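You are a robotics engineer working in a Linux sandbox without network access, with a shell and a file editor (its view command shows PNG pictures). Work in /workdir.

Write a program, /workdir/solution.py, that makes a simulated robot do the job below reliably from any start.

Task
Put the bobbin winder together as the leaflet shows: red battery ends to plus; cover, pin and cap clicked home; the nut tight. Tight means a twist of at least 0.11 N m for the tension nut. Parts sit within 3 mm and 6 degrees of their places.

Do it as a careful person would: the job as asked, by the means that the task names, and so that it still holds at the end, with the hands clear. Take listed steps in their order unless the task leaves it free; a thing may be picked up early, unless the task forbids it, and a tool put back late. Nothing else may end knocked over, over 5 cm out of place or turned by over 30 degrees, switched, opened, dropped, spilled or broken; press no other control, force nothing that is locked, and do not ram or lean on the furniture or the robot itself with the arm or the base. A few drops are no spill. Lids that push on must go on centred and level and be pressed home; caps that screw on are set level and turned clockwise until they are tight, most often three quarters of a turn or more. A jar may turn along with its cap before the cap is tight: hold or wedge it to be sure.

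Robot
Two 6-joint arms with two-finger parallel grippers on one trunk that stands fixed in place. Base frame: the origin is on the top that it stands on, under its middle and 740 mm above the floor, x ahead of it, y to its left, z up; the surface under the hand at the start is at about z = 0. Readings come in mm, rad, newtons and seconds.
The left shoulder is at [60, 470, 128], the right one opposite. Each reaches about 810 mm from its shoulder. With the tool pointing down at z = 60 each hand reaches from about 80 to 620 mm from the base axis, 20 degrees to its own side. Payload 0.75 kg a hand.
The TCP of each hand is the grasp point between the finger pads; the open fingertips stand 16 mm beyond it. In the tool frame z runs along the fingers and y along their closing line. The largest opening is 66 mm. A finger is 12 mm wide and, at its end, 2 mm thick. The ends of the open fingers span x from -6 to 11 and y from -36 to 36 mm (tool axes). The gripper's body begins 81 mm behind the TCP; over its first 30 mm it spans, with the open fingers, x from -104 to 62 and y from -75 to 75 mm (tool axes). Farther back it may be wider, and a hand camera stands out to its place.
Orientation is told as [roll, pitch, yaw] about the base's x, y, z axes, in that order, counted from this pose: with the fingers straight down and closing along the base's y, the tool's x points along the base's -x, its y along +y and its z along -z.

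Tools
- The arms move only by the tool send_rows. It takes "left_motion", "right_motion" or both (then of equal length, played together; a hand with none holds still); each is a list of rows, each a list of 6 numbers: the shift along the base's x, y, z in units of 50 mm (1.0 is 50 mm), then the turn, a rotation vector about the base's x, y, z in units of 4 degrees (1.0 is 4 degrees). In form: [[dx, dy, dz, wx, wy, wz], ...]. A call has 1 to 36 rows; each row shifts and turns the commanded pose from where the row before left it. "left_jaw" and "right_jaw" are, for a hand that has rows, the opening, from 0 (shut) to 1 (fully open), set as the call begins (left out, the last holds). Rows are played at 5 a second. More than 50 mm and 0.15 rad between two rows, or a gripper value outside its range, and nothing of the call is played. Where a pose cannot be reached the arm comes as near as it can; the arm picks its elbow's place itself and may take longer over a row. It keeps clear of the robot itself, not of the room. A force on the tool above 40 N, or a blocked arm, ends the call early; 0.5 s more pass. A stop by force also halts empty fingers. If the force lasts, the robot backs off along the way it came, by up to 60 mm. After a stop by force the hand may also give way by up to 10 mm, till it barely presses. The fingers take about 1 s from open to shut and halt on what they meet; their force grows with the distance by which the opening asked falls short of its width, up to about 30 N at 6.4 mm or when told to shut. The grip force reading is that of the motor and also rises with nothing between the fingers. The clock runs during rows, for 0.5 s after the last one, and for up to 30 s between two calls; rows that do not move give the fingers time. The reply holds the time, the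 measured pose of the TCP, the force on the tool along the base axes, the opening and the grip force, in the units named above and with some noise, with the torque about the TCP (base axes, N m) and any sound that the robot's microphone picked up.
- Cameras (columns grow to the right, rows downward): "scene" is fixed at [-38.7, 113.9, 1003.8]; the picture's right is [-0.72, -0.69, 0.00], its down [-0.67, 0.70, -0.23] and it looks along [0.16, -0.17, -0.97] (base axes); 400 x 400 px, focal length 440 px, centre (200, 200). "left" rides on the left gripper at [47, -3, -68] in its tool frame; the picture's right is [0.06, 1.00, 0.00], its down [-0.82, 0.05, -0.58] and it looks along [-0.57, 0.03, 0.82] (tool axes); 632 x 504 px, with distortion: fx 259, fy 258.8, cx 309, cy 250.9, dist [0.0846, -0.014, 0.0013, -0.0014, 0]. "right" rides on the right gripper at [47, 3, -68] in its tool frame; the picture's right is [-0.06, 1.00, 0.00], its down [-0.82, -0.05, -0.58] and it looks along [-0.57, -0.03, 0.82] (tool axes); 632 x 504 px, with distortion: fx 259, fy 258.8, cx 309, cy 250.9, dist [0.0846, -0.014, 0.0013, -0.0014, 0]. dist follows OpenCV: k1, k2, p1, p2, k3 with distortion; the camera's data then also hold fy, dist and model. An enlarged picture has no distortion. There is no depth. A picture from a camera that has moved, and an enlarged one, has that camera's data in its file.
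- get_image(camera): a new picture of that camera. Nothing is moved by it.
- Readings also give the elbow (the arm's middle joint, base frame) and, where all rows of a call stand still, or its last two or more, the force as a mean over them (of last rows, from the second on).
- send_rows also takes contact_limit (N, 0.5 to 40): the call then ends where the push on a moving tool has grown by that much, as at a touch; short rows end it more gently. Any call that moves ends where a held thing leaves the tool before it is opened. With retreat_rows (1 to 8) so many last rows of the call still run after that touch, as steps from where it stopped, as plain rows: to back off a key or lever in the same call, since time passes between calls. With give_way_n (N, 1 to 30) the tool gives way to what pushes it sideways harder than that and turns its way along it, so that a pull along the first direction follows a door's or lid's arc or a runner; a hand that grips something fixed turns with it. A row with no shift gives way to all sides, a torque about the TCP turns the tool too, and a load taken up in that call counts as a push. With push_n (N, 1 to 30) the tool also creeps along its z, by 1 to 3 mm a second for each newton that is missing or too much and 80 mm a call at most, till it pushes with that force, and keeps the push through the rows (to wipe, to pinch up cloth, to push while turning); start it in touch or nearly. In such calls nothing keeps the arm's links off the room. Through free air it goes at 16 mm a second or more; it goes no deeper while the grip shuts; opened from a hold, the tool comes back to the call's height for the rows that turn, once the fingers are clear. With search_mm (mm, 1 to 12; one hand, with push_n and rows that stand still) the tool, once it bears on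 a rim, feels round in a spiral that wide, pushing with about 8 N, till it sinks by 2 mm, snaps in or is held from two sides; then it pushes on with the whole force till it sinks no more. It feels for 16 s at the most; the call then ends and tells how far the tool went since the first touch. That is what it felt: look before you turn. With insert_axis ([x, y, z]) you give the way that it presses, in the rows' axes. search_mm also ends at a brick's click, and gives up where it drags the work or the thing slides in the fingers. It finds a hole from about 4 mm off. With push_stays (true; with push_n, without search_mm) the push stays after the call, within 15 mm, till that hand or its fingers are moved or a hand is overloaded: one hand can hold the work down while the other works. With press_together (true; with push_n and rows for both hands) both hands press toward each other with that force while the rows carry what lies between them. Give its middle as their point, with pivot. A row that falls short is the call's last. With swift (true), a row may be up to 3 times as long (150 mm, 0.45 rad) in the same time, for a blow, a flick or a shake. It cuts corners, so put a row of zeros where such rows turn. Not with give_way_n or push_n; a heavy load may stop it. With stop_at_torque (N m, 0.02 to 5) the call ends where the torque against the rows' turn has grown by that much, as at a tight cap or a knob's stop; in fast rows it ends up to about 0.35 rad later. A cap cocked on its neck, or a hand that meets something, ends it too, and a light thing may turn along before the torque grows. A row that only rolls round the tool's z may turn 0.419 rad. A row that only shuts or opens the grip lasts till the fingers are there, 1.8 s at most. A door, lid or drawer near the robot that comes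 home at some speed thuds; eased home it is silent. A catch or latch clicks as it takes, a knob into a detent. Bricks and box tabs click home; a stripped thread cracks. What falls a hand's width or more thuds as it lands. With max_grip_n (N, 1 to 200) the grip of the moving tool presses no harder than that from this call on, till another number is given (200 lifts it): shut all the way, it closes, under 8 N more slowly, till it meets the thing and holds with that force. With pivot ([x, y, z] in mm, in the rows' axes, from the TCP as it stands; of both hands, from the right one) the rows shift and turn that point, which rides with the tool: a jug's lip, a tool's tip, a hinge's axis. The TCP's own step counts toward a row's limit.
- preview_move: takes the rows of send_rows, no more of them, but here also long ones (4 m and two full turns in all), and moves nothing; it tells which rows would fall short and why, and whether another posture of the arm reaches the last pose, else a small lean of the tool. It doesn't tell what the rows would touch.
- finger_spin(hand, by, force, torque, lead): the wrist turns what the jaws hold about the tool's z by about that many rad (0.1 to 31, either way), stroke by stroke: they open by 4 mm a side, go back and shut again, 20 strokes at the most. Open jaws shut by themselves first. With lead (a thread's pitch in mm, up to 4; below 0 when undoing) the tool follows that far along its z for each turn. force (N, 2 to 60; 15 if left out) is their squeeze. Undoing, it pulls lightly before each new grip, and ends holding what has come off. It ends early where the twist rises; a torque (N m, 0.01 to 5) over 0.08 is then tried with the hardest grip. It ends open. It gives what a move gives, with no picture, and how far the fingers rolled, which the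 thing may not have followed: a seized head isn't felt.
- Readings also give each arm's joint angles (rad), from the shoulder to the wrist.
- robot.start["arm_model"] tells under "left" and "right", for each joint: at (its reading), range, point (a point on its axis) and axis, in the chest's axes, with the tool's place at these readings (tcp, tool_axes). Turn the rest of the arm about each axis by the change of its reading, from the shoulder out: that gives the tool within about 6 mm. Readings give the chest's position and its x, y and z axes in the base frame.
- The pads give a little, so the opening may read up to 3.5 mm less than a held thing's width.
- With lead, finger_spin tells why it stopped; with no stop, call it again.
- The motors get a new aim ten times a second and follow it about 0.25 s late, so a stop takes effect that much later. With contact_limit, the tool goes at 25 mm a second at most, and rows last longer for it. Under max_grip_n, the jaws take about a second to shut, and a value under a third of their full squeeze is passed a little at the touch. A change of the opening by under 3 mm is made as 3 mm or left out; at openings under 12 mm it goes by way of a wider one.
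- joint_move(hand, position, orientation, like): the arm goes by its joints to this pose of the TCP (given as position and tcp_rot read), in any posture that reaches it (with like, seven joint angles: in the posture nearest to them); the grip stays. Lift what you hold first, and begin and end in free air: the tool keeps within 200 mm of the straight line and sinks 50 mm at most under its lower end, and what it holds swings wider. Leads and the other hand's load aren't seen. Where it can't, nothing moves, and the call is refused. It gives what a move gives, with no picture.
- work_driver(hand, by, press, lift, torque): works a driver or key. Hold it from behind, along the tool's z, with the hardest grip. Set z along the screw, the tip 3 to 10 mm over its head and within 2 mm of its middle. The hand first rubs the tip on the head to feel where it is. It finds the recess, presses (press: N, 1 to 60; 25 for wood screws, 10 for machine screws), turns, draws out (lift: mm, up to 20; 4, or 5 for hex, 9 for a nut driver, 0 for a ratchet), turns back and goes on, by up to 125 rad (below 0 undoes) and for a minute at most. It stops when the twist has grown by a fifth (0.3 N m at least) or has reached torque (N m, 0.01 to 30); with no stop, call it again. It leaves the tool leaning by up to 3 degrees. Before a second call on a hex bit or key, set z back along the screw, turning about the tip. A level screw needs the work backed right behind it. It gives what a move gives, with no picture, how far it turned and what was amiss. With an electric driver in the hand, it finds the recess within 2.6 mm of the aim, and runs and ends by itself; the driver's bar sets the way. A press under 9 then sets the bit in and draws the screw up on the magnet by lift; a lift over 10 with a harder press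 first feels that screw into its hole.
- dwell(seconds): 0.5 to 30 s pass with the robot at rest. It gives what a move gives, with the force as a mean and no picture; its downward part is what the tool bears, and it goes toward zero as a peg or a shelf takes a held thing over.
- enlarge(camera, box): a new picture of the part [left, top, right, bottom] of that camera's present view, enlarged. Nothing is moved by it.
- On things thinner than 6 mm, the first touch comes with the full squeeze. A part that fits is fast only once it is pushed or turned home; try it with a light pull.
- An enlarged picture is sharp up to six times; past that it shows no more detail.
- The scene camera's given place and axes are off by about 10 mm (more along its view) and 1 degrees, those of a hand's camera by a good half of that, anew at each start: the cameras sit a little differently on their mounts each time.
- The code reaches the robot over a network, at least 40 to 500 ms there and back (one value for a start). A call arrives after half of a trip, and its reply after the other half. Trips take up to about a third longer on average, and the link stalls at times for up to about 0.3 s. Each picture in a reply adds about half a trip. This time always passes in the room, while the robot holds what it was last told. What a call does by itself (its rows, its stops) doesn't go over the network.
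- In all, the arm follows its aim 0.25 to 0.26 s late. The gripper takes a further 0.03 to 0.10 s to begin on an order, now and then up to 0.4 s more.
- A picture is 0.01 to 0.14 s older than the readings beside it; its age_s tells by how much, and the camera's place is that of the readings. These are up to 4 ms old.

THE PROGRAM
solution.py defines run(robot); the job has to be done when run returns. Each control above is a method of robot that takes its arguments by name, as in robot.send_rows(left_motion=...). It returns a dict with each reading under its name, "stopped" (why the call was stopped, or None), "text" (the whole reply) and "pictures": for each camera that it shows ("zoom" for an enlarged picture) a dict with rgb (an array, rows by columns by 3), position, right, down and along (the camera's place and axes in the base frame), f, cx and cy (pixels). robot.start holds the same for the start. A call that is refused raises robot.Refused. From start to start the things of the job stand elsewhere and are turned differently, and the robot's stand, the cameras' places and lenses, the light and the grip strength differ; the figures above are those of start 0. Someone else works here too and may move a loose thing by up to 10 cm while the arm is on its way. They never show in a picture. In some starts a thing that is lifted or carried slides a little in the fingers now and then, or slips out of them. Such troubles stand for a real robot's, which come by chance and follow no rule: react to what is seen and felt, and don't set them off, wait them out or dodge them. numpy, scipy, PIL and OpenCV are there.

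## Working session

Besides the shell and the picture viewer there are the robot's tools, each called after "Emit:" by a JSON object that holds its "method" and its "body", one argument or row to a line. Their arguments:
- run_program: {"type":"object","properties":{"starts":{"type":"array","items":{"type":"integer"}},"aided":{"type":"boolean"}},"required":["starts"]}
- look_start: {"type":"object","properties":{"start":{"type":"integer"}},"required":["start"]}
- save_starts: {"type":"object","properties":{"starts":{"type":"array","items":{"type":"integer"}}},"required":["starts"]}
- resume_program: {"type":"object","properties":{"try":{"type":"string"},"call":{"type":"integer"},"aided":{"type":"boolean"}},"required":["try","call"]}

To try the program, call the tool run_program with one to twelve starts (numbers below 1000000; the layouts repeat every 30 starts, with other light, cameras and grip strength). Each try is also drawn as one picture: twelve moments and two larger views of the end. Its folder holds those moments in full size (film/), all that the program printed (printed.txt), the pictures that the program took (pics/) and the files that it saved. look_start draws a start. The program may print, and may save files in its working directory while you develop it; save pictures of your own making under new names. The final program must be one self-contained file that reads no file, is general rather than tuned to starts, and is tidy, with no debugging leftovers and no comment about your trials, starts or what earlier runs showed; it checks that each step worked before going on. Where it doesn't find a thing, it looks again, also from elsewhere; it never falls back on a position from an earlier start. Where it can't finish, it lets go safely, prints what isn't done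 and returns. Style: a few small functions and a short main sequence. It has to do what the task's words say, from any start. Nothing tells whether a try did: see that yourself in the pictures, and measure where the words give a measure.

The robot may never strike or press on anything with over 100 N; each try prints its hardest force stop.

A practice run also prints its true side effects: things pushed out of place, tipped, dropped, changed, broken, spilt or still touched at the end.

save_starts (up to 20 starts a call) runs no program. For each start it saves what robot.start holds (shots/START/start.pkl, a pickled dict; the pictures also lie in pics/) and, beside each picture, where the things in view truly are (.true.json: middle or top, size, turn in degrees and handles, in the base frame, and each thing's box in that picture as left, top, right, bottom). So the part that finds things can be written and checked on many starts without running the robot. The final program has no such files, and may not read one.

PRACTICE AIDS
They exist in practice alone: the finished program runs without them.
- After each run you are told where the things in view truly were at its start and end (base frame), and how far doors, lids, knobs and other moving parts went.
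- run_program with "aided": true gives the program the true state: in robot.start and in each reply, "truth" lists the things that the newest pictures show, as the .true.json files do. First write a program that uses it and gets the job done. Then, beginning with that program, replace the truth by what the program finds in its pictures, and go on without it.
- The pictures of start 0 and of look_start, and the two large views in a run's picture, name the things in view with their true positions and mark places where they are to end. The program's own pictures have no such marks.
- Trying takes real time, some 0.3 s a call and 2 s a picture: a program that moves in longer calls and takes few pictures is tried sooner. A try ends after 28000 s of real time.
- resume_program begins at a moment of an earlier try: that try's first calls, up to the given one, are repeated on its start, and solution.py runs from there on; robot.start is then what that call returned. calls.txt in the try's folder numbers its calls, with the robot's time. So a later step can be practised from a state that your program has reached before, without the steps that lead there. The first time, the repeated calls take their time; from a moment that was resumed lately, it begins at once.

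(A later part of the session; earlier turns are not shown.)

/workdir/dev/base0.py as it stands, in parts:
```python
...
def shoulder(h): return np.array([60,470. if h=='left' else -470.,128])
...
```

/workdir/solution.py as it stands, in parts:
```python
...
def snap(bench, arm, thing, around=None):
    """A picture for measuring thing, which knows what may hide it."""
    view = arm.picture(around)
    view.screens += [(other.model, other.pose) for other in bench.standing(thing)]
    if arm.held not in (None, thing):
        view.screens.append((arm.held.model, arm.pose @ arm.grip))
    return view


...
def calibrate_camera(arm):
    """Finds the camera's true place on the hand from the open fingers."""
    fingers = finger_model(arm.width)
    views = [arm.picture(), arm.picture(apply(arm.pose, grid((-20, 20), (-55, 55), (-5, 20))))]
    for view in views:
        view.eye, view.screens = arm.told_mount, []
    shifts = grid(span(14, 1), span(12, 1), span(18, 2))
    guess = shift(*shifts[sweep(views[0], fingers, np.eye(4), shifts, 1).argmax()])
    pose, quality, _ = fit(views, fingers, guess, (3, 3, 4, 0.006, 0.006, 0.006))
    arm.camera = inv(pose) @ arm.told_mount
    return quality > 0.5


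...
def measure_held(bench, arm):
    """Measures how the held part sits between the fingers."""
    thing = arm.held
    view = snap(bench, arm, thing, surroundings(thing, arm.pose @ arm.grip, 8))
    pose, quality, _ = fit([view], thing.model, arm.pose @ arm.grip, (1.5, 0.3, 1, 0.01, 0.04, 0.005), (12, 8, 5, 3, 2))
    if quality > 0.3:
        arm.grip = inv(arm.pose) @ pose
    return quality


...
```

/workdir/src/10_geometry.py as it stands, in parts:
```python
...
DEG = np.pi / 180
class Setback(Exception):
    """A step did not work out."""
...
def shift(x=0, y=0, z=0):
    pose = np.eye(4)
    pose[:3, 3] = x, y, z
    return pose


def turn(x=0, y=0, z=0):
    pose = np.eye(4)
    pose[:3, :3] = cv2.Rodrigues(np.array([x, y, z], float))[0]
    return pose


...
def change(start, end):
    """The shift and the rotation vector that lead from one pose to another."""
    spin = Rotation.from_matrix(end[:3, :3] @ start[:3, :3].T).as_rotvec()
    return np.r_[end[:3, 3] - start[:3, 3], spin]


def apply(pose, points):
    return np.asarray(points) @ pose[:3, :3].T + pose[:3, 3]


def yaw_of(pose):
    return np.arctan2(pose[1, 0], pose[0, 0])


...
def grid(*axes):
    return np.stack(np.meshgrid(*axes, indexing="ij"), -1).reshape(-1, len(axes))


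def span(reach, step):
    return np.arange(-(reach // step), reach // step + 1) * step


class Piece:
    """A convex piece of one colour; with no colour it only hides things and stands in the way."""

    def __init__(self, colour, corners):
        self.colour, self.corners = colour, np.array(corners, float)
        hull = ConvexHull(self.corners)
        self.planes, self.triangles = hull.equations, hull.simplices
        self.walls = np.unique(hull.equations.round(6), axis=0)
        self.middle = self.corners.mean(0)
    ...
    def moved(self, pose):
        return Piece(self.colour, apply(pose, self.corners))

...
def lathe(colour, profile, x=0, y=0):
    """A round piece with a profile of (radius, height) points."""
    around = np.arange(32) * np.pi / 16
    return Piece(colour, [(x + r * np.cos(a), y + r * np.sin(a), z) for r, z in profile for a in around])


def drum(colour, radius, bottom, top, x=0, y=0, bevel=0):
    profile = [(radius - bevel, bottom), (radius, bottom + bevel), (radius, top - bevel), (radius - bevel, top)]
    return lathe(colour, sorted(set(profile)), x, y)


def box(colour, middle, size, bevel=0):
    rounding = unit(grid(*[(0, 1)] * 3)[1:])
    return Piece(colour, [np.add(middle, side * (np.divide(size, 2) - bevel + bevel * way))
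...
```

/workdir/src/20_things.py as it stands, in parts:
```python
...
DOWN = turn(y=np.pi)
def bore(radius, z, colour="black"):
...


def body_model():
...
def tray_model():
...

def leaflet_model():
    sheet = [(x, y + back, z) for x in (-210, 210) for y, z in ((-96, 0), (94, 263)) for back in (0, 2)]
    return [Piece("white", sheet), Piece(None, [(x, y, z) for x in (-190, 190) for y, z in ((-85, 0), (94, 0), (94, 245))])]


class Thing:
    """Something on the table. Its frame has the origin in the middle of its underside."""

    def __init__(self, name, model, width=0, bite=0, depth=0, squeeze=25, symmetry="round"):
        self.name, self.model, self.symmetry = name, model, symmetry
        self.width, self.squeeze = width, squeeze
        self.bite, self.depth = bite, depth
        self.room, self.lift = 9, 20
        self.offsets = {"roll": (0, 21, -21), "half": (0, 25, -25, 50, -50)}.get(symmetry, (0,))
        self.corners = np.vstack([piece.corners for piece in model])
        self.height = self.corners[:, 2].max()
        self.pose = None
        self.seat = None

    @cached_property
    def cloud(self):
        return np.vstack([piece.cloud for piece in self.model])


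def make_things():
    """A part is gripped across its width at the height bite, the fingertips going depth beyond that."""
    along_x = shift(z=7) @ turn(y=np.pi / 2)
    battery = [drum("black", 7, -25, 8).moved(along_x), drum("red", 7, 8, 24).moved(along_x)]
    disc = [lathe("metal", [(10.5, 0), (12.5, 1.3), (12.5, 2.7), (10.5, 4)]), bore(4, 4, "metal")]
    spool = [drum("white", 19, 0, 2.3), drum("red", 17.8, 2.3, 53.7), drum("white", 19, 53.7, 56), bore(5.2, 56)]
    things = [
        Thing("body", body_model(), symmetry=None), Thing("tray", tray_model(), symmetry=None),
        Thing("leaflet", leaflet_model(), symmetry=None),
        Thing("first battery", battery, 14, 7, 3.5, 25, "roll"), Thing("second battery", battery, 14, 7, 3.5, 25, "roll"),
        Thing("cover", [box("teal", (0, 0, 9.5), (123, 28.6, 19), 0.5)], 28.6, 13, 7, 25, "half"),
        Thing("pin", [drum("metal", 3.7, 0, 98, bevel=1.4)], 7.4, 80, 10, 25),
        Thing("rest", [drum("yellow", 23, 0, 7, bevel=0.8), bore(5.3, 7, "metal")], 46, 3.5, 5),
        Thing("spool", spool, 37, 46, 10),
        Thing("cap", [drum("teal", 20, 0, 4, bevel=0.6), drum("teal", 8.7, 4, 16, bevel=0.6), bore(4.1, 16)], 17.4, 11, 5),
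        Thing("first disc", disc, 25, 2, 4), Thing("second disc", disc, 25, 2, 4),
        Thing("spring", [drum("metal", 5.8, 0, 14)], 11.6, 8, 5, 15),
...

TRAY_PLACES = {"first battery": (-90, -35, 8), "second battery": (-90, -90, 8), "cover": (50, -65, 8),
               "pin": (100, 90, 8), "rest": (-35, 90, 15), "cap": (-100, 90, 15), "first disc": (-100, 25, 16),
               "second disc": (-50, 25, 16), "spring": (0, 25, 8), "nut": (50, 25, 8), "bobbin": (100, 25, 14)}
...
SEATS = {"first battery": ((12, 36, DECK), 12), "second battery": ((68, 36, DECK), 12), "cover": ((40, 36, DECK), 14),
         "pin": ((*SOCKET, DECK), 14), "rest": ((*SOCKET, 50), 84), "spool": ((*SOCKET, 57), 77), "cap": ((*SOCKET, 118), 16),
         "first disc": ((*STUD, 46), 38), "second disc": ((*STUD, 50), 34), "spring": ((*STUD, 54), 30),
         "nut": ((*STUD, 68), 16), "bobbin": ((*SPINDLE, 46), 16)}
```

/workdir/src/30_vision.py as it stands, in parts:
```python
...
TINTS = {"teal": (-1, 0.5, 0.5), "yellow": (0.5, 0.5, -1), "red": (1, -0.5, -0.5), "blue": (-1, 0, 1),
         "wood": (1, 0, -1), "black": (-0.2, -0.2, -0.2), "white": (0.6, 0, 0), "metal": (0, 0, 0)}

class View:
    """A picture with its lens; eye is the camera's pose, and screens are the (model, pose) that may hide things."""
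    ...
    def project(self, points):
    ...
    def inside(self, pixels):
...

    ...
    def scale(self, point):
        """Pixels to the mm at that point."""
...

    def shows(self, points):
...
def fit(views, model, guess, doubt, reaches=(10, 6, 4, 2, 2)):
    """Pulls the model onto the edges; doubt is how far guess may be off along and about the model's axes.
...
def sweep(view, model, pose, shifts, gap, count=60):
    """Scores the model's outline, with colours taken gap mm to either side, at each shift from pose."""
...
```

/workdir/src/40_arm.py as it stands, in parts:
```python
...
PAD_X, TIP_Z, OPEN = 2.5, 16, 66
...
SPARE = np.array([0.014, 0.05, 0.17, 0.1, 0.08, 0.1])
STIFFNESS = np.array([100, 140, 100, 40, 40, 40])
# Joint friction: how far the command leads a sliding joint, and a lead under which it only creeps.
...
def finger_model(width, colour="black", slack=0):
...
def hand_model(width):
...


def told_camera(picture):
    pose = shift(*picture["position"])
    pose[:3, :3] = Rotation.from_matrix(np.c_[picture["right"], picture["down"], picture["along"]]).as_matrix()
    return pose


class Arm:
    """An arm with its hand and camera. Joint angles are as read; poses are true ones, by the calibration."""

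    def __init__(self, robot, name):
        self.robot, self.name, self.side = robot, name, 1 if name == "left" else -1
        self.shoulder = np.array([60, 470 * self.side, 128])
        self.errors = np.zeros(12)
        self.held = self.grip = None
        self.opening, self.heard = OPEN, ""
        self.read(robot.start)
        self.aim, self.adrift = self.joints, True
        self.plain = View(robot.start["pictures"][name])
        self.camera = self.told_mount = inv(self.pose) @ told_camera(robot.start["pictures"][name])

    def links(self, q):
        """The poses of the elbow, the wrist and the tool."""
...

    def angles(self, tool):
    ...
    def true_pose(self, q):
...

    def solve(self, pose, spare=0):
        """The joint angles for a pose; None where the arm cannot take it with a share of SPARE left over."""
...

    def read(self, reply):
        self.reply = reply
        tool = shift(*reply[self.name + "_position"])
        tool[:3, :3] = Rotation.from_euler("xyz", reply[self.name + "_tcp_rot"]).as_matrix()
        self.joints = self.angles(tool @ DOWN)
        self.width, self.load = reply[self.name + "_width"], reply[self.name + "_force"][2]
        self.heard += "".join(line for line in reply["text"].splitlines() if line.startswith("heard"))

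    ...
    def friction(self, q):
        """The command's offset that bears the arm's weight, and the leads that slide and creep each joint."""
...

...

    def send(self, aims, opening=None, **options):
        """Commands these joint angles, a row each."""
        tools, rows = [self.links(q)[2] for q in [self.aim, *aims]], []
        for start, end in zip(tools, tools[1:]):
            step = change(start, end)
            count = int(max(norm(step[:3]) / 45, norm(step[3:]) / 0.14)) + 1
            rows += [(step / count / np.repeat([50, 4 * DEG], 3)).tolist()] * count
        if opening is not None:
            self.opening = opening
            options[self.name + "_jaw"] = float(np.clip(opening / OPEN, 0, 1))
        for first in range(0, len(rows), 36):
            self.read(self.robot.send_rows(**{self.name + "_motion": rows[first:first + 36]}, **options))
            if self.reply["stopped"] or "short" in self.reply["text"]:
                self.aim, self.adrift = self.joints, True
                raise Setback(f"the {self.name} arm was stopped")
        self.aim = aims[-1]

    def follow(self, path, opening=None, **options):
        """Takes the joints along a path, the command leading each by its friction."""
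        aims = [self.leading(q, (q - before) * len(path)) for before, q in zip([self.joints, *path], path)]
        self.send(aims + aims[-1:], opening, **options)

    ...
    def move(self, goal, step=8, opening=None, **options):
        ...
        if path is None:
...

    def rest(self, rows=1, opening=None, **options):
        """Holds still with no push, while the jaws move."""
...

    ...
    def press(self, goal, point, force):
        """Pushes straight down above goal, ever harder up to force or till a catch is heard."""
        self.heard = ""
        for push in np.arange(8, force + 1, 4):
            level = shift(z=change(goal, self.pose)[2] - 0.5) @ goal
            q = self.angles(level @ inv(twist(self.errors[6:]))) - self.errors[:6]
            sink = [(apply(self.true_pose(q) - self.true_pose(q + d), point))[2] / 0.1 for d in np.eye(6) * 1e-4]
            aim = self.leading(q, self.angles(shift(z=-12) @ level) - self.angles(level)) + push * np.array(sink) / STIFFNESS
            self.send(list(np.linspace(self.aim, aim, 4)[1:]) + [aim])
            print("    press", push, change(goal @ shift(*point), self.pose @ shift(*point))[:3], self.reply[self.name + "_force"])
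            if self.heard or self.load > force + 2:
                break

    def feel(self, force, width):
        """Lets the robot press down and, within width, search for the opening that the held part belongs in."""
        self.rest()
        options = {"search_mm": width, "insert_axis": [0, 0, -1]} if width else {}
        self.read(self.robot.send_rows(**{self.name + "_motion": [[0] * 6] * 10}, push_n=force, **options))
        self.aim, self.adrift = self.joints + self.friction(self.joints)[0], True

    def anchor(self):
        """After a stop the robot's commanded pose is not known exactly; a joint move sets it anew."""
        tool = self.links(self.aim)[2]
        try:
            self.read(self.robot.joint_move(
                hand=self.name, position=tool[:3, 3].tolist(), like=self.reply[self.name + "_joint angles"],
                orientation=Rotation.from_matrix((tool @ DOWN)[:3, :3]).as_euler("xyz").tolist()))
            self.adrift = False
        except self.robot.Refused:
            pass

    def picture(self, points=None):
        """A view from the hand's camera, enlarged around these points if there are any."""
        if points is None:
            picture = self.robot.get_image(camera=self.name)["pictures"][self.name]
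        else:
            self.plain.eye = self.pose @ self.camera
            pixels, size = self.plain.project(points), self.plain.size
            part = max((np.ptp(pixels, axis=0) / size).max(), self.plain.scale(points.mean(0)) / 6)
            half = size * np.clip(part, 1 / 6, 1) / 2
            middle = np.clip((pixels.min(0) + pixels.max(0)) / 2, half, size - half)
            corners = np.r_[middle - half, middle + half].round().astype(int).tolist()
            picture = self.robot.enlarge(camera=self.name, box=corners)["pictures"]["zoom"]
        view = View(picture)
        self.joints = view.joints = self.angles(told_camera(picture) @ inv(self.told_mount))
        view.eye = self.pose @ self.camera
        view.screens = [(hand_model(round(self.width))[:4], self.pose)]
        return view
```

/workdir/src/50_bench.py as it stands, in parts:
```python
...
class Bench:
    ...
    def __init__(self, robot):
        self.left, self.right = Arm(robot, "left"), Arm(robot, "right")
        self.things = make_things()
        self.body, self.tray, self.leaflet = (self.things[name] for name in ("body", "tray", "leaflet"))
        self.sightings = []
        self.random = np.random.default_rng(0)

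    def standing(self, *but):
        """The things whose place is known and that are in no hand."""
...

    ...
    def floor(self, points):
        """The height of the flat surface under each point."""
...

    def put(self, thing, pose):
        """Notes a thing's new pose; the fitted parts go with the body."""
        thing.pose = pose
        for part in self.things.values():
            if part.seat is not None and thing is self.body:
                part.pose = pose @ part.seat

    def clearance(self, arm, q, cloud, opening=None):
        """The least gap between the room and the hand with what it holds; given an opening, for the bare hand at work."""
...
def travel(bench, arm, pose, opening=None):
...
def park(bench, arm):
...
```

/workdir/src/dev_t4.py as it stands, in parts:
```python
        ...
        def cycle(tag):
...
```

View /workdir/view/m.png

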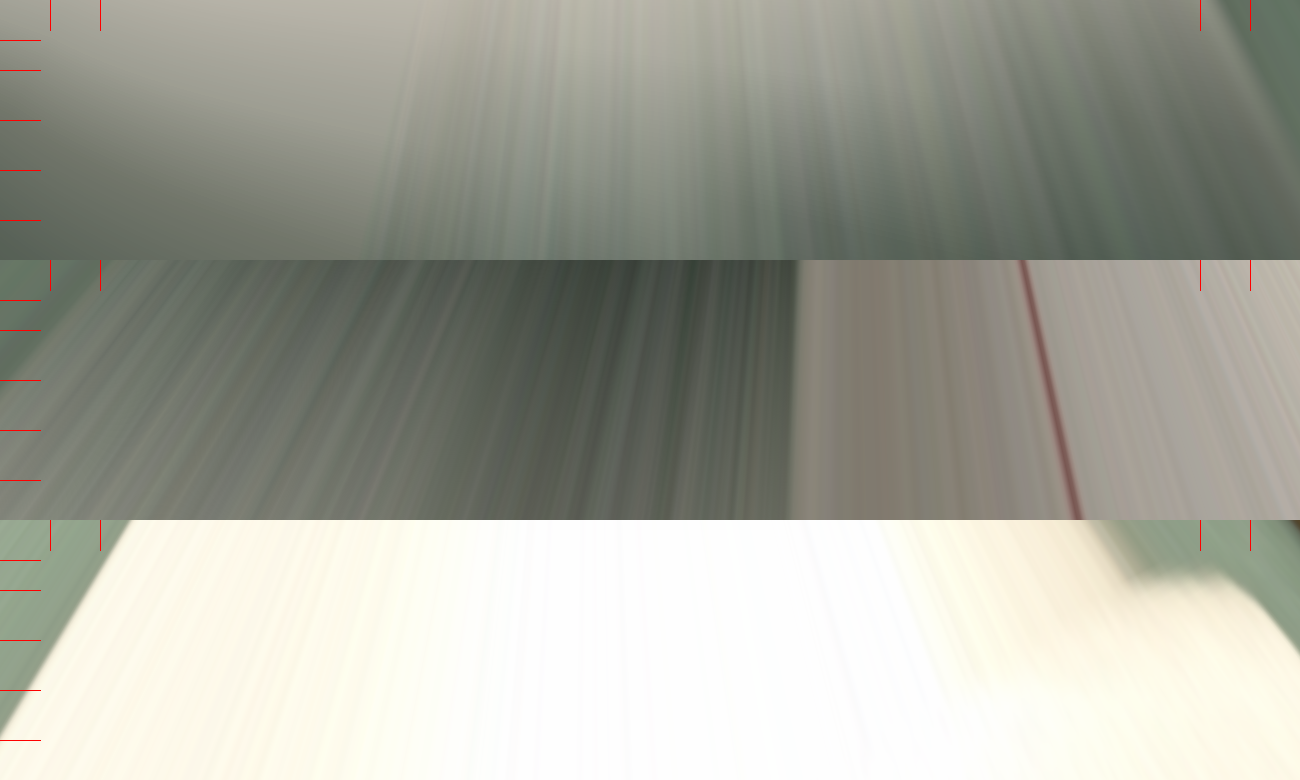

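```bash
cd /workdir; cp -r src /tmp/src_old; python - <<'E'
import re
def sub(f,a,b,n=1):
    s=open(f).read(); assert a in s,(f,a); open(f,'w').write(s.replace(a,b,n))
f='src/20_things.py'
s=open(f).read()
i=s.index('def leaflet_model'); j=s.index('TRAY_PLACES')
s=s[:i]+'''def leaflet_model():
    sheet = [(x, y + back, z) for x in (-210, 210) for y, z in ((-96, 0), (52, 265)) for back in (0, 2)]
    return [Piece("white", sheet), Piece(None, [(x, y, z) for x in (-190, 190) for y, z in ((-85, 0), (94, 0), (45, 235))])]


class Thing:
    """Something on the table. Its frame has the origin in the middle of its underside.

    A part is gripped across its width at the height bite, the fingertips going depth beyond that.
    """

    def __init__(self, name, model, width=0, bite=0, depth=0, symmetry="round", squeeze=25):
        self.name, self.model, self.symmetry = name, model, symmetry
        self.width, self.bite, self.depth, self.squeeze = width, bite, depth, squeeze
        self.opening = width + 9
        self.corners = np.vstack([piece.corners for piece in model])
        self.height = self.corners[:, 2].max()
        self.pose = None
        self.seat = None

    @cached_property
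    def cloud(self):
        return np.vstack([piece.cloud for piece in self.model])


def make_things():
    along_x = shift(z=7) @ turn(y=np.pi / 2)
    battery = [drum("black", 7, -25, 8).moved(along_x), drum("red", 7, 8, 24).moved(along_x)]
    disc = [lathe("metal", [(10.5, 0), (12.7, 2), (10.5, 4)]), bore(4, 4, "metal")]
    spool = [drum("white", 19, 0, 2.3), drum("red", 17.8, 2.3, 53.7), drum("white", 19, 53.7, 56), bore(5.2, 56)]
    things = [
        Thing("body", body_model(), symmetry=None), Thing("tray", tray_model(), symmetry=None),
        Thing("leaflet", leaflet_model(), symmetry=None),
        Thing("first battery", battery, 14, 7, 3.5, "roll"), Thing("second battery", battery, 14, 7, 3.5, "roll"),
        Thing("cover", [box("teal", (0, 0, 9.5), (123, 28.6, 19), 0.5)], 28.6, 13, 7, "half"),
        Thing("pin", [drum("metal", 3.7, 0, 98, bevel=1.4)], 7.4, 80, 10),
        Thing("rest", [drum("yellow", 23, 0, 7, bevel=0.8), bore(5.3, 7, "metal")], 46, 3.5, 5),
        Thing("spool", spool, 37, 46, 10),
        Thing("cap", [drum("teal", 20, 0, 4, bevel=0.6), drum("teal", 8.7, 4, 16, bevel=0.6), bore(4.1, 16)], 17.4, 11, 5),
        Thing("first disc", disc, 25, 2, 4), Thing("second disc", disc, 25, 2, 4),
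        Thing("spring", [drum("metal", 5.8, 0, 14, bevel=0.4), bore(4.4, 14, "metal")], 11.6, 8, 5, squeeze=15),
        Thing("nut", [drum("black", 13.1, 5, 15, bevel=0.5), drum(None, 9.5, 0, 5), bore(3.9, 15, "metal")], 26.6, 10, 5),
        Thing("bobbin", [drum("blue", 12.7, 0, 1), drum(None, 6, 1, 10), drum("blue", 12.7, 10, 11), bore(3.8, 11)], 25.2, 5.5, 7)]
    return {thing.name: thing for thing in things}


'''+s[j:]
open(f,'w').write(s)

f='src/30_vision.py'
sub(f,'''"wood": (1, 0, -1), "black": (-0.2, -0.2, -0.2), "white": (0.6, 0, 0), "metal": (0, 0, 0)}''',
 '''"wood": (1, 0, -1), "grey": (0.7, -1.4, 0.7), "black": (-0.2, -0.2, -0.2), "white": (0.6, 0, 0), "metal": (0, 0, 0)}''')
s=open(f).read()
s+='''

def candidates(view, model, poses, shifts, count):
    """The likeliest poses among those given, each moved by any of a grid of shifts."""
    step, found = shifts[1, 1] - shifts[0, 1], []
    for pose in poses:
        scores = sweep(view, model, pose, shifts, 0.7 * step)
        for _ in range(max(2, count // len(poses))):
            best = scores.argmax()
            found.append((scores[best], shift(*shifts[best]) @ pose))
            scores[norm(shifts - shifts[best], axis=1) < max(8, 3 * step)] = -1
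    return [pose for _, pose in sorted(found, key=lambda pair: -pair[0])[:count]]


def best_fit(views, model, guesses, doubt, reaches):
    return max((fit(views, model, guess, doubt, reaches) for guess in guesses), key=lambda result: result[1])


def told_camera(picture):
    pose = shift(*picture["position"])
    pose[:3, :3] = Rotation.from_matrix(np.c_[picture["right"], picture["down"], picture["along"]]).as_matrix()
    return pose


class Camera:
    """The fixed camera, and what the hands' cameras share with it."""

    held = None

    def __init__(self, robot, name):
        self.robot, self.name = robot, name
        self.plain = View(robot.start["pictures"][name])
        self.plain.eye = told_camera(robot.start["pictures"][name])

    def shoot(self, points):
        """A new picture, enlarged around these points if there are any."""
        if points is None:
            return self.robot.get_image(camera=self.name)["pictures"][self.name]
        pixels, size = self.plain.project(points), self.plain.size
        part = max((np.ptp(pixels, axis=0) / size).max(), self.plain.scale(points.mean(0)) / 4.5)
        half = size * np.clip(part, 1 / 6, 1) / 2
        middle = np.clip((pixels.min(0) + pixels.max(0)) / 2, half, size - half)
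        corners = np.r_[middle - half, middle + half].round().astype(int).tolist()
        return self.robot.enlarge(camera=self.name, box=corners)["pictures"]["zoom"]

    def picture(self, points=None):
        view = View(self.shoot(points))
        view.eye = self.plain.eye
        return view
'''
open(f,'w').write(s)

f='src/10_geometry.py'
sub(f,'''class Piece:''','''def square(reach, step):
    return grid(span(reach, step), span(reach, step), [0.0])


def levelled(pose, height=0):
    return shift(*pose[:2, 3], height) @ turn(z=yaw_of(pose))


class Piece:''')

f='src/40_arm.py'
s=open(f).read()
i=s.index('def told_camera'); j=s.index('class Arm')
s=s[:i]+s[j:]
s=s.replace('class Arm:','class Arm(Camera):')
s=s.replace('''        self.robot, self.name, self.side = robot, name, 1 if name == "left" else -1
''','''        super().__init__(robot, name)
        self.side = 1 if name == "left" else -1
''')
s=s.replace('''        self.aim, self.adrift = self.joints, True
        self.plain = View(robot.start["pictures"][name])
        self.camera = self.told_mount = inv(self.pose) @ told_camera(robot.start["pictures"][name])
''','''        self.aim = self.joints
        self.mount = self.told_mount = inv(self.pose) @ self.plain.eye
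''')
s=s.replace('STIFFNESS = np.array([100, 140, 100, 40, 40, 40])','STIFFNESS = np.array([100, 120, 300, 45, 70, 40])')
s=s.replace('''        self.heard += "".join''','''        self.torque = -np.dot(reply[self.name + "_wrist_torque"], (tool @ DOWN)[:3, 2])
        self.plain.eye = self.pose @ self.mount
        self.heard += "".join''')
s=s.replace('''        self.opening, self.heard = OPEN, ""
        self.read(robot.start)
        self.aim = self.joints
        self.mount = self.told_mount = inv(self.pose) @ self.plain.eye
''','''        self.heard = ""
        self.read(robot.start)
        self.aim = self.joints
        self.mount = self.told_mount = inv(self.pose) @ self.plain.eye
''').replace('''        self.plain.eye = self.pose @ self.mount
        self.heard +=''','''        self.heard +=''')
i=s.index('    def send('); j=s.index('    def follow(')
s=s[:i]+'''    def send(self, aims, opening=None, **options):
        """Commands these joint angles, a row each."""
        rows = []
        for a, b in zip([self.aim, *aims], aims):
            step = change(self.links(a)[2], self.links(b)[2])
            count = int(max(norm(step[:3]) / 45, norm(step[3:]) / (0.41 if (a[:5] == b[:5]).all() else 0.14))) + 1
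            rows += [(step / count / np.repeat([50, 4 * DEG], 3)).tolist()] * count
        if opening is not None:
            options[self.name + "_jaw"] = float(np.clip(opening / OPEN, 0, 1))
        for first in range(0, len(rows), 36):
            self.read(self.robot.send_rows(**{self.name + "_motion": rows[first:first + 36]}, **options))
            if self.reply["stopped"] or "short" in self.reply["text"]:
                self.aim = self.joints
                raise Setback(f"the {self.name} arm was stopped")
        self.aim = aims[-1]

'''+s[j:]
s=s.replace("self.aim, self.adrift = self.joints + self.friction(self.joints)[0], True","self.aim = self.joints + self.friction(self.joints)[0]")
s=s.replace('''            self.adrift = False
''','')
s=s.replace('"""After a stop the robot\'s commanded pose is not known exactly; a joint move sets it anew."""','"""The robot\'s commanded pose drifts from the one reckoned here; a joint move sets it anew."""')
i=s.index('    def picture(')
s=s[:i]+'''    def picture(self, points=None):
        self.plain.eye = self.pose @ self.mount
        picture = self.shoot(points)
        view = View(picture)
        self.joints = view.joints = self.angles(told_camera(picture) @ inv(self.told_mount))
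        view.eye = self.pose @ self.mount
        view.screens = [(hand_model(round(self.width))[:4], self.pose)]
        return view
'''
s=s.replace('''    def feel(self''','''    def roll(self, angle, pace=0.4, **options):
        """Turns the last joint alone to that angle, by pace a row; tells if it got there."""
        count = int(abs(angle - self.aim[5]) / pace) + 1
        try:
            self.send([np.r_[self.aim[:5], a] for a in np.linspace(self.aim[5], angle, count + 1)[1:]], **options)
        except Setback:
            return False
        return True

    def feel(self''')
open(f,'w').write(s)

f='src/50_bench.py'
sub(f,'''self.left, self.right = Arm(robot, "left"), Arm(robot, "right")
''','''self.scene, self.left, self.right = Camera(robot, "scene"), Arm(robot, "left"), Arm(robot, "right")
''')
sub(f,'''        self.sightings = []
''','''        self.parts = [self.things[name] for name in SEATS]
        self.sightings = []
''')
sub(f,'''        for part in self.things.values():
            if part.seat is not None and thing is self.body:
                part.pose = pose @ part.seat''','''        for part in self.parts:
            if part.seat is not None and thing is self.body:
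                part.pose = None if pose is None else pose @ part.seat''')
E
cat > src/60_look.py <<'E'


# ---------------------------------------------------------------- measuring what is about where it should be

def snap(bench, camera, thing, around=None):
    """A picture for measuring thing, which knows what may hide it."""
    view = camera.picture(around)
    view.screens += [(other.model, other.pose) for other in bench.standing(thing)]
    if camera.held not in (None, thing):
        view.screens.append((camera.held.model, camera.pose @ camera.grip))
    return view


def surroundings(thing, pose, margin):
    return np.vstack([apply(pose, thing.corners) + margin * way for way in np.r_[np.eye(3)[:2], -np.eye(3)[:2]]])


def looseness(thing):
    """How far a lying part may be from a guess; the cap and the nut may lean on a rim or a peg."""
    rise, tilt = {"cap": (4, 0.25), "nut": (1, 0.1)}.get(thing.name, (0.8, 0.001))
    return 3, 3, rise, tilt, tilt, 0.001 if thing.symmetry == "round" else 0.1


def measure(bench, camera, thing, reach=12, enough=0.45):
    """Measures a part that should lie within reach of its noted pose; tells if it is there."""
    view = snap(bench, camera, thing, surroundings(thing, thing.pose, reach))
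    guesses = candidates(view, thing.model, [thing.pose], square(reach, 1), 2)
    pose, quality, _ = best_fit([view], thing.model, guesses, looseness(thing), (8, 5, 3, 2))
    if quality > enough:
        thing.pose = pose
    return quality > enough


def measure_held(bench, arm):
    """Measures how the held part sits between the fingers."""
    thing = arm.held
    view = snap(bench, arm, thing, surroundings(thing, arm.pose @ arm.grip, 8))
    tilt = 0.01 if thing.corners.max() < 24 else 0.04
    pose, quality, _ = fit([view], thing.model, arm.pose @ arm.grip, (1.5, 0.3, 1, 0.01, tilt, 0.005), (12, 8, 5, 3, 2))
    if quality > 0.3:
        arm.grip = inv(arm.pose) @ pose
    return quality > 0.3


def measure_body(bench, arm, point):
    """Measures the body, most closely around that point of it; tells if it is where it should be."""
    body, doubt = bench.body, (4, 4, 1.5, 0.004, 0.004, 0.03)
    views = [snap(bench, arm, body), snap(bench, arm, body, apply(body.pose, point) + grid((-45, 45), (-45, 45), [0]))]
    guesses = candidates(views[0], body.model, [body.pose @ turn(z=a) for a in span(0.06, 0.06)], square(16, 2), 2)
    guess = best_fit(views[:1], body.model, [body.pose, *guesses], doubt, (8, 5, 3))[0]
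    pose, quality, _ = fit(views, body.model, guess, doubt, (5, 3, 2, 2))
    if quality > 0.62:
        bench.put(body, pose)
    return quality > 0.62


# ---------------------------------------------------------------- searching

def viewpoint(bench, arm, point, yaw, height):
    """A pose near that height, and that yaw from the arm's heading, from which the camera sees point; or None."""
    cloud, heading = bench.cloud(), np.arctan2(*np.subtract(point[1::-1], arm.shoulder[1::-1]))
    for ahead, turned, lean in sorted(itertools.product((0, 40, -40, 80, 130), (0, 0.4, -0.4), (0, 0.25, 0.5)),
                                      key=lambda o: abs(o[0]) / 100 + abs(o[1]) + 2 * o[2]):
        pose = shift(*point[:2]) @ turn(z=heading + yaw + turned) @ turn(y=-lean) @ shift(15 - ahead, 0, height) @ DOWN
        q = arm.solve(pose, 1)
        if q is not None and bench.clearance(arm, q, cloud, OPEN) > 25:
            return pose
    return None


def lookouts(bench):
    """The cameras to search with in turn: the fixed one, then those of the hands at several places."""
    yield bench.scene
    for arm, spots in ((bench.right, ((200, -170), (150, -100), (380, -300), (330, -30))),
                       (bench.left, ((220, 190), (330, 30), (150, 100), (380, 280)))):
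        for spot, yaw in zip(spots, (0, 1.4, -0.8, -0.8) if arm is bench.right else (0, 0.8, -1.4, 0.8)):
            pose = viewpoint(bench, arm, spot, yaw, 180)
            if pose is not None:
                travel(bench, arm, pose, OPEN)
                yield arm
        park(bench, arm)


def search_large(bench, camera, things):
    """Searches a whole picture for the body, the tray or the leaflet; the last two face the robot."""
    view = snap(bench, camera, None)
    for thing in things:
        rough = [box("grey", (0, 0, 6), (280, 260, 12))] if thing is bench.tray else thing.model[:4]
        yaws = range(0, 360, 6) if thing is bench.body else range(-130, -49, 4)
        guesses = candidates(view, rough, [shift(330) @ turn(z=a * DEG) for a in yaws], square(330, 8), 8)
        reaches = np.maximum(np.array([15, 9, 5, 2]) * view.scale(guesses[0][:3, 3]), (6, 4, 3, 2))
        pose, quality, _ = best_fit([view], thing.model, guesses, (20, 20, 5, 0.02, 0.02, 0.1), reaches)
        if quality > 0.48:
            bench.put(thing, levelled(pose))


def attitudes(thing):
    """The ways in which a loose part may lie on a level floor."""
    if thing.symmetry != "round":
        return [turn(z=a * DEG) for a in range(0, 180 if thing.symmetry == "half" else 360, 6 if thing.symmetry == "half" else 12)]
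    leaning = [turn(z=a * DEG) @ shift(z=7) @ turn(y=20 * DEG) for a in range(0, 360, 60)] if thing.name == "cap" else []
    return [np.eye(4), *leaning]


def search_small(bench, camera, things):
    """Searches the table patch by patch for loose parts, and takes a closer look at the likeliest spots."""
    found = []
    for middle in grid(np.arange(20, 600, 180), np.arange(-420, 320, 180), [0]):
        if camera.plain.inside(camera.plain.project(middle + square(50, 50))).any():
            view = snap(bench, camera, None, middle + grid((-120, 120), (-120, 120), (0, 20)))
            for thing in things:
                shifts = square(93, 1.5 if thing.width < 13 else 3)
                shifts[:, 2] = bench.floor(middle + shifts)
                for guess in candidates(view, thing.model, [shift(*middle) @ pose for pose in attitudes(thing)], shifts, 4):
                    if view.shows(apply(guess, [(0, 0, thing.height)])).all():
                        found.append((*fit([view], thing.model, guess, looseness(thing), (5, 3, 2))[:2], thing))
    for pose, quality, thing in sorted(found, key=lambda entry: -entry[1]):
        taken = any(part.pose is not None and norm(part.pose[:2, 3] - pose[:2, 3]) < 15 for part in bench.parts)
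        if thing.pose is None and quality > 0.55 and not taken:
            thing.pose = pose
            if not measure(bench, camera, thing, 4, 0.6):
                thing.pose = None


def search(bench, things):
    """Looks with one camera after another for those of the things whose place is not known."""
    def lost():
        return [thing for thing in things if thing.pose is None]

    for camera in lookouts(bench) if lost() else ():
        (search_large if things[0].symmetry is None else search_small)(bench, camera, lost())
        if not lost():
            break
    for arm in bench.left, bench.right:
        park(bench, arm)
    if lost():
        raise Setback("not found: " + ", ".join(thing.name for thing in lost()))


# ---------------------------------------------------------------- calibrating

def calibrate_camera(arm):
    """Finds the camera's true place on the hand from the open fingers."""
    fingers = finger_model(arm.width)
    views = [arm.picture(), arm.picture(apply(arm.pose, grid((-20, 20), (-55, 55), (-5, 20))))]
    for view in views:
        view.eye, view.screens = arm.told_mount, []
    shifts = grid(span(14, 1), span(12, 1), span(18, 2))
    guess = shift(*shifts[sweep(views[0], fingers, np.eye(4), shifts, 1).argmax()])
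    pose, quality, _ = fit(views, fingers, guess, (3, 3, 4, 0.006, 0.006, 0.006))
    arm.mount = inv(pose) @ arm.told_mount
    return quality > 0.5


def calibrate_joints(bench):
    """Fits the arms' joint errors, and the places of body and tray, to all sightings of these two; returns the misfit."""
    arms, marks = (bench.left, bench.right), list({sighting[2]: 0 for sighting in bench.sightings})
    doubt = np.tile([0.03, 0.02, 0.02, 0.05, 0.04, 0.05, 0.7, 0.7, 0.7, 0.005, 0.005, 0.005], 2)

    def misses(x):
        for arm, errors in zip(arms, np.split(x[:24] * doubt, 2)):
            arm.errors = errors
        for mark, (a, b, yaw) in zip(marks, x[24:].reshape(-1, 3)):
            mark.pose = shift(a, b) @ turn(z=yaw / 100)
        return np.concatenate([x[:24]] + [weight @ change(np.eye(4), inv(arm.true_pose(q) @ seen) @ mark.pose)
                                          for arm, q, mark, seen, weight in bench.sightings])

    start = np.r_[np.r_[arms[0].errors, arms[1].errors] / doubt,
                  np.ravel([(*mark.pose[:2, 3], yaw_of(mark.pose) * 100) for mark in marks])]
    return np.abs(misses(least_squares(misses, start, loss="soft_l1", f_scale=2, max_nfev=15).x)).max()


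def sight(bench, arm, mark):
    """Looks for the body or the tray about where it should be, and calibrates on it if it shows well."""
    view, doubt = snap(bench, arm, mark), (20, 20, 20, 0.1, 0.1, 0.1)
    known = sum(sighting[0] is arm for sighting in bench.sightings) > 1
    poses = [mark.pose @ turn(z=a * DEG) for a in span(3 if known else 12, 3)]
    guesses = candidates(view, mark.model, poses, square(45 if known else 72, 3), 4)
    guess = best_fit([view], mark.model, guesses, doubt, (12, 8, 5, 3))[0]
    pose, quality, information = fit([view], mark.model, guess, doubt, (4, 2, 2))
    if quality > 0.55:
        spread = inv(information) + np.diag(np.repeat([0.4, 0.002], 3) ** 2)
        bench.sightings.append((arm, view.joints, mark, arm.mount @ inv(view.eye) @ pose, inv(np.linalg.cholesky(spread))))
        calibrate_joints(bench)
    return quality > 0.55


def study(bench, arm, mark, yaws):
    """Calibrates the arm on views of the body or the tray from several sides; returns how many served."""
    served = 0
    for yaw, height in zip(yaws, itertools.cycle((150, 190))):
        pose = viewpoint(bench, arm, mark.pose[:3, 3], yaw, height)
        if pose is not None:
            travel(bench, arm, pose)
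            served += sight(bench, arm, mark)
    return served


def calibrate_arms(bench):
    """Tells if the arms' sightings agree; they do not where something was moved meanwhile."""
    left, right, body, tray = bench.left, bench.right, bench.body, bench.tray
    bench.sightings, left.errors, right.errors = [], np.zeros(12), np.zeros(12)
    body.pose = tray.pose = None
    search(bench, [body, tray, bench.leaflet])
    enough = study(bench, left, body, (0, -1.2, 1.2, 2, -2)) > 2 and study(bench, left, tray, (0, 0.8)) > 0
    park(bench, left)
    enough = enough and study(bench, right, tray, (0, -1.2, 1.2, -0.5, 2, -2)) > 2
    park(bench, right)
    return enough and calibrate_joints(bench) < 8


def calibrate_scene(bench):
    """Corrects the fixed camera's pose by the tray, which the hands have measured."""
    tray = bench.tray
    view = snap(bench, bench.scene, tray, surroundings(tray, tray.pose, 50))
    guesses = candidates(view, tray.model, [tray.pose @ turn(z=a * DEG) for a in span(3, 1.5)], square(60, 2), 3)
    pose, quality, _ = best_fit([view], tray.model, guesses, (20, 20, 15, 0.02, 0.02, 0.05), (8, 5, 3, 2))
    if quality > 0.5:
        bench.scene.plain.eye = tray.pose @ inv(pose) @ view.eye


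def survey(bench):
    """Calibrates cameras and arms, and finds everything."""
    for arm in bench.right, bench.left:
        park(bench, arm)
        arm.rest(2, OPEN)
        if not calibrate_camera(arm):
            arm.move(shift(-60, -60 * arm.side) @ arm.pose @ turn(z=0.6))
            calibrate_camera(arm)
    if not any(calibrate_arms(bench) for _ in range(4)):
        raise Setback("the arms could not be calibrated")
    calibrate_scene(bench)
    bench.body.pose = bench.leaflet.pose = None
    search(bench, [bench.body, bench.leaflet])
    for name, place in TRAY_PLACES.items():
        part = bench.things[name]
        part.pose = bench.tray.pose @ shift(*place)
        if not measure(bench, bench.scene, part, 5, 0.6):
            part.pose = None
    search(bench, bench.parts)
E
```

```text
(no output)
```

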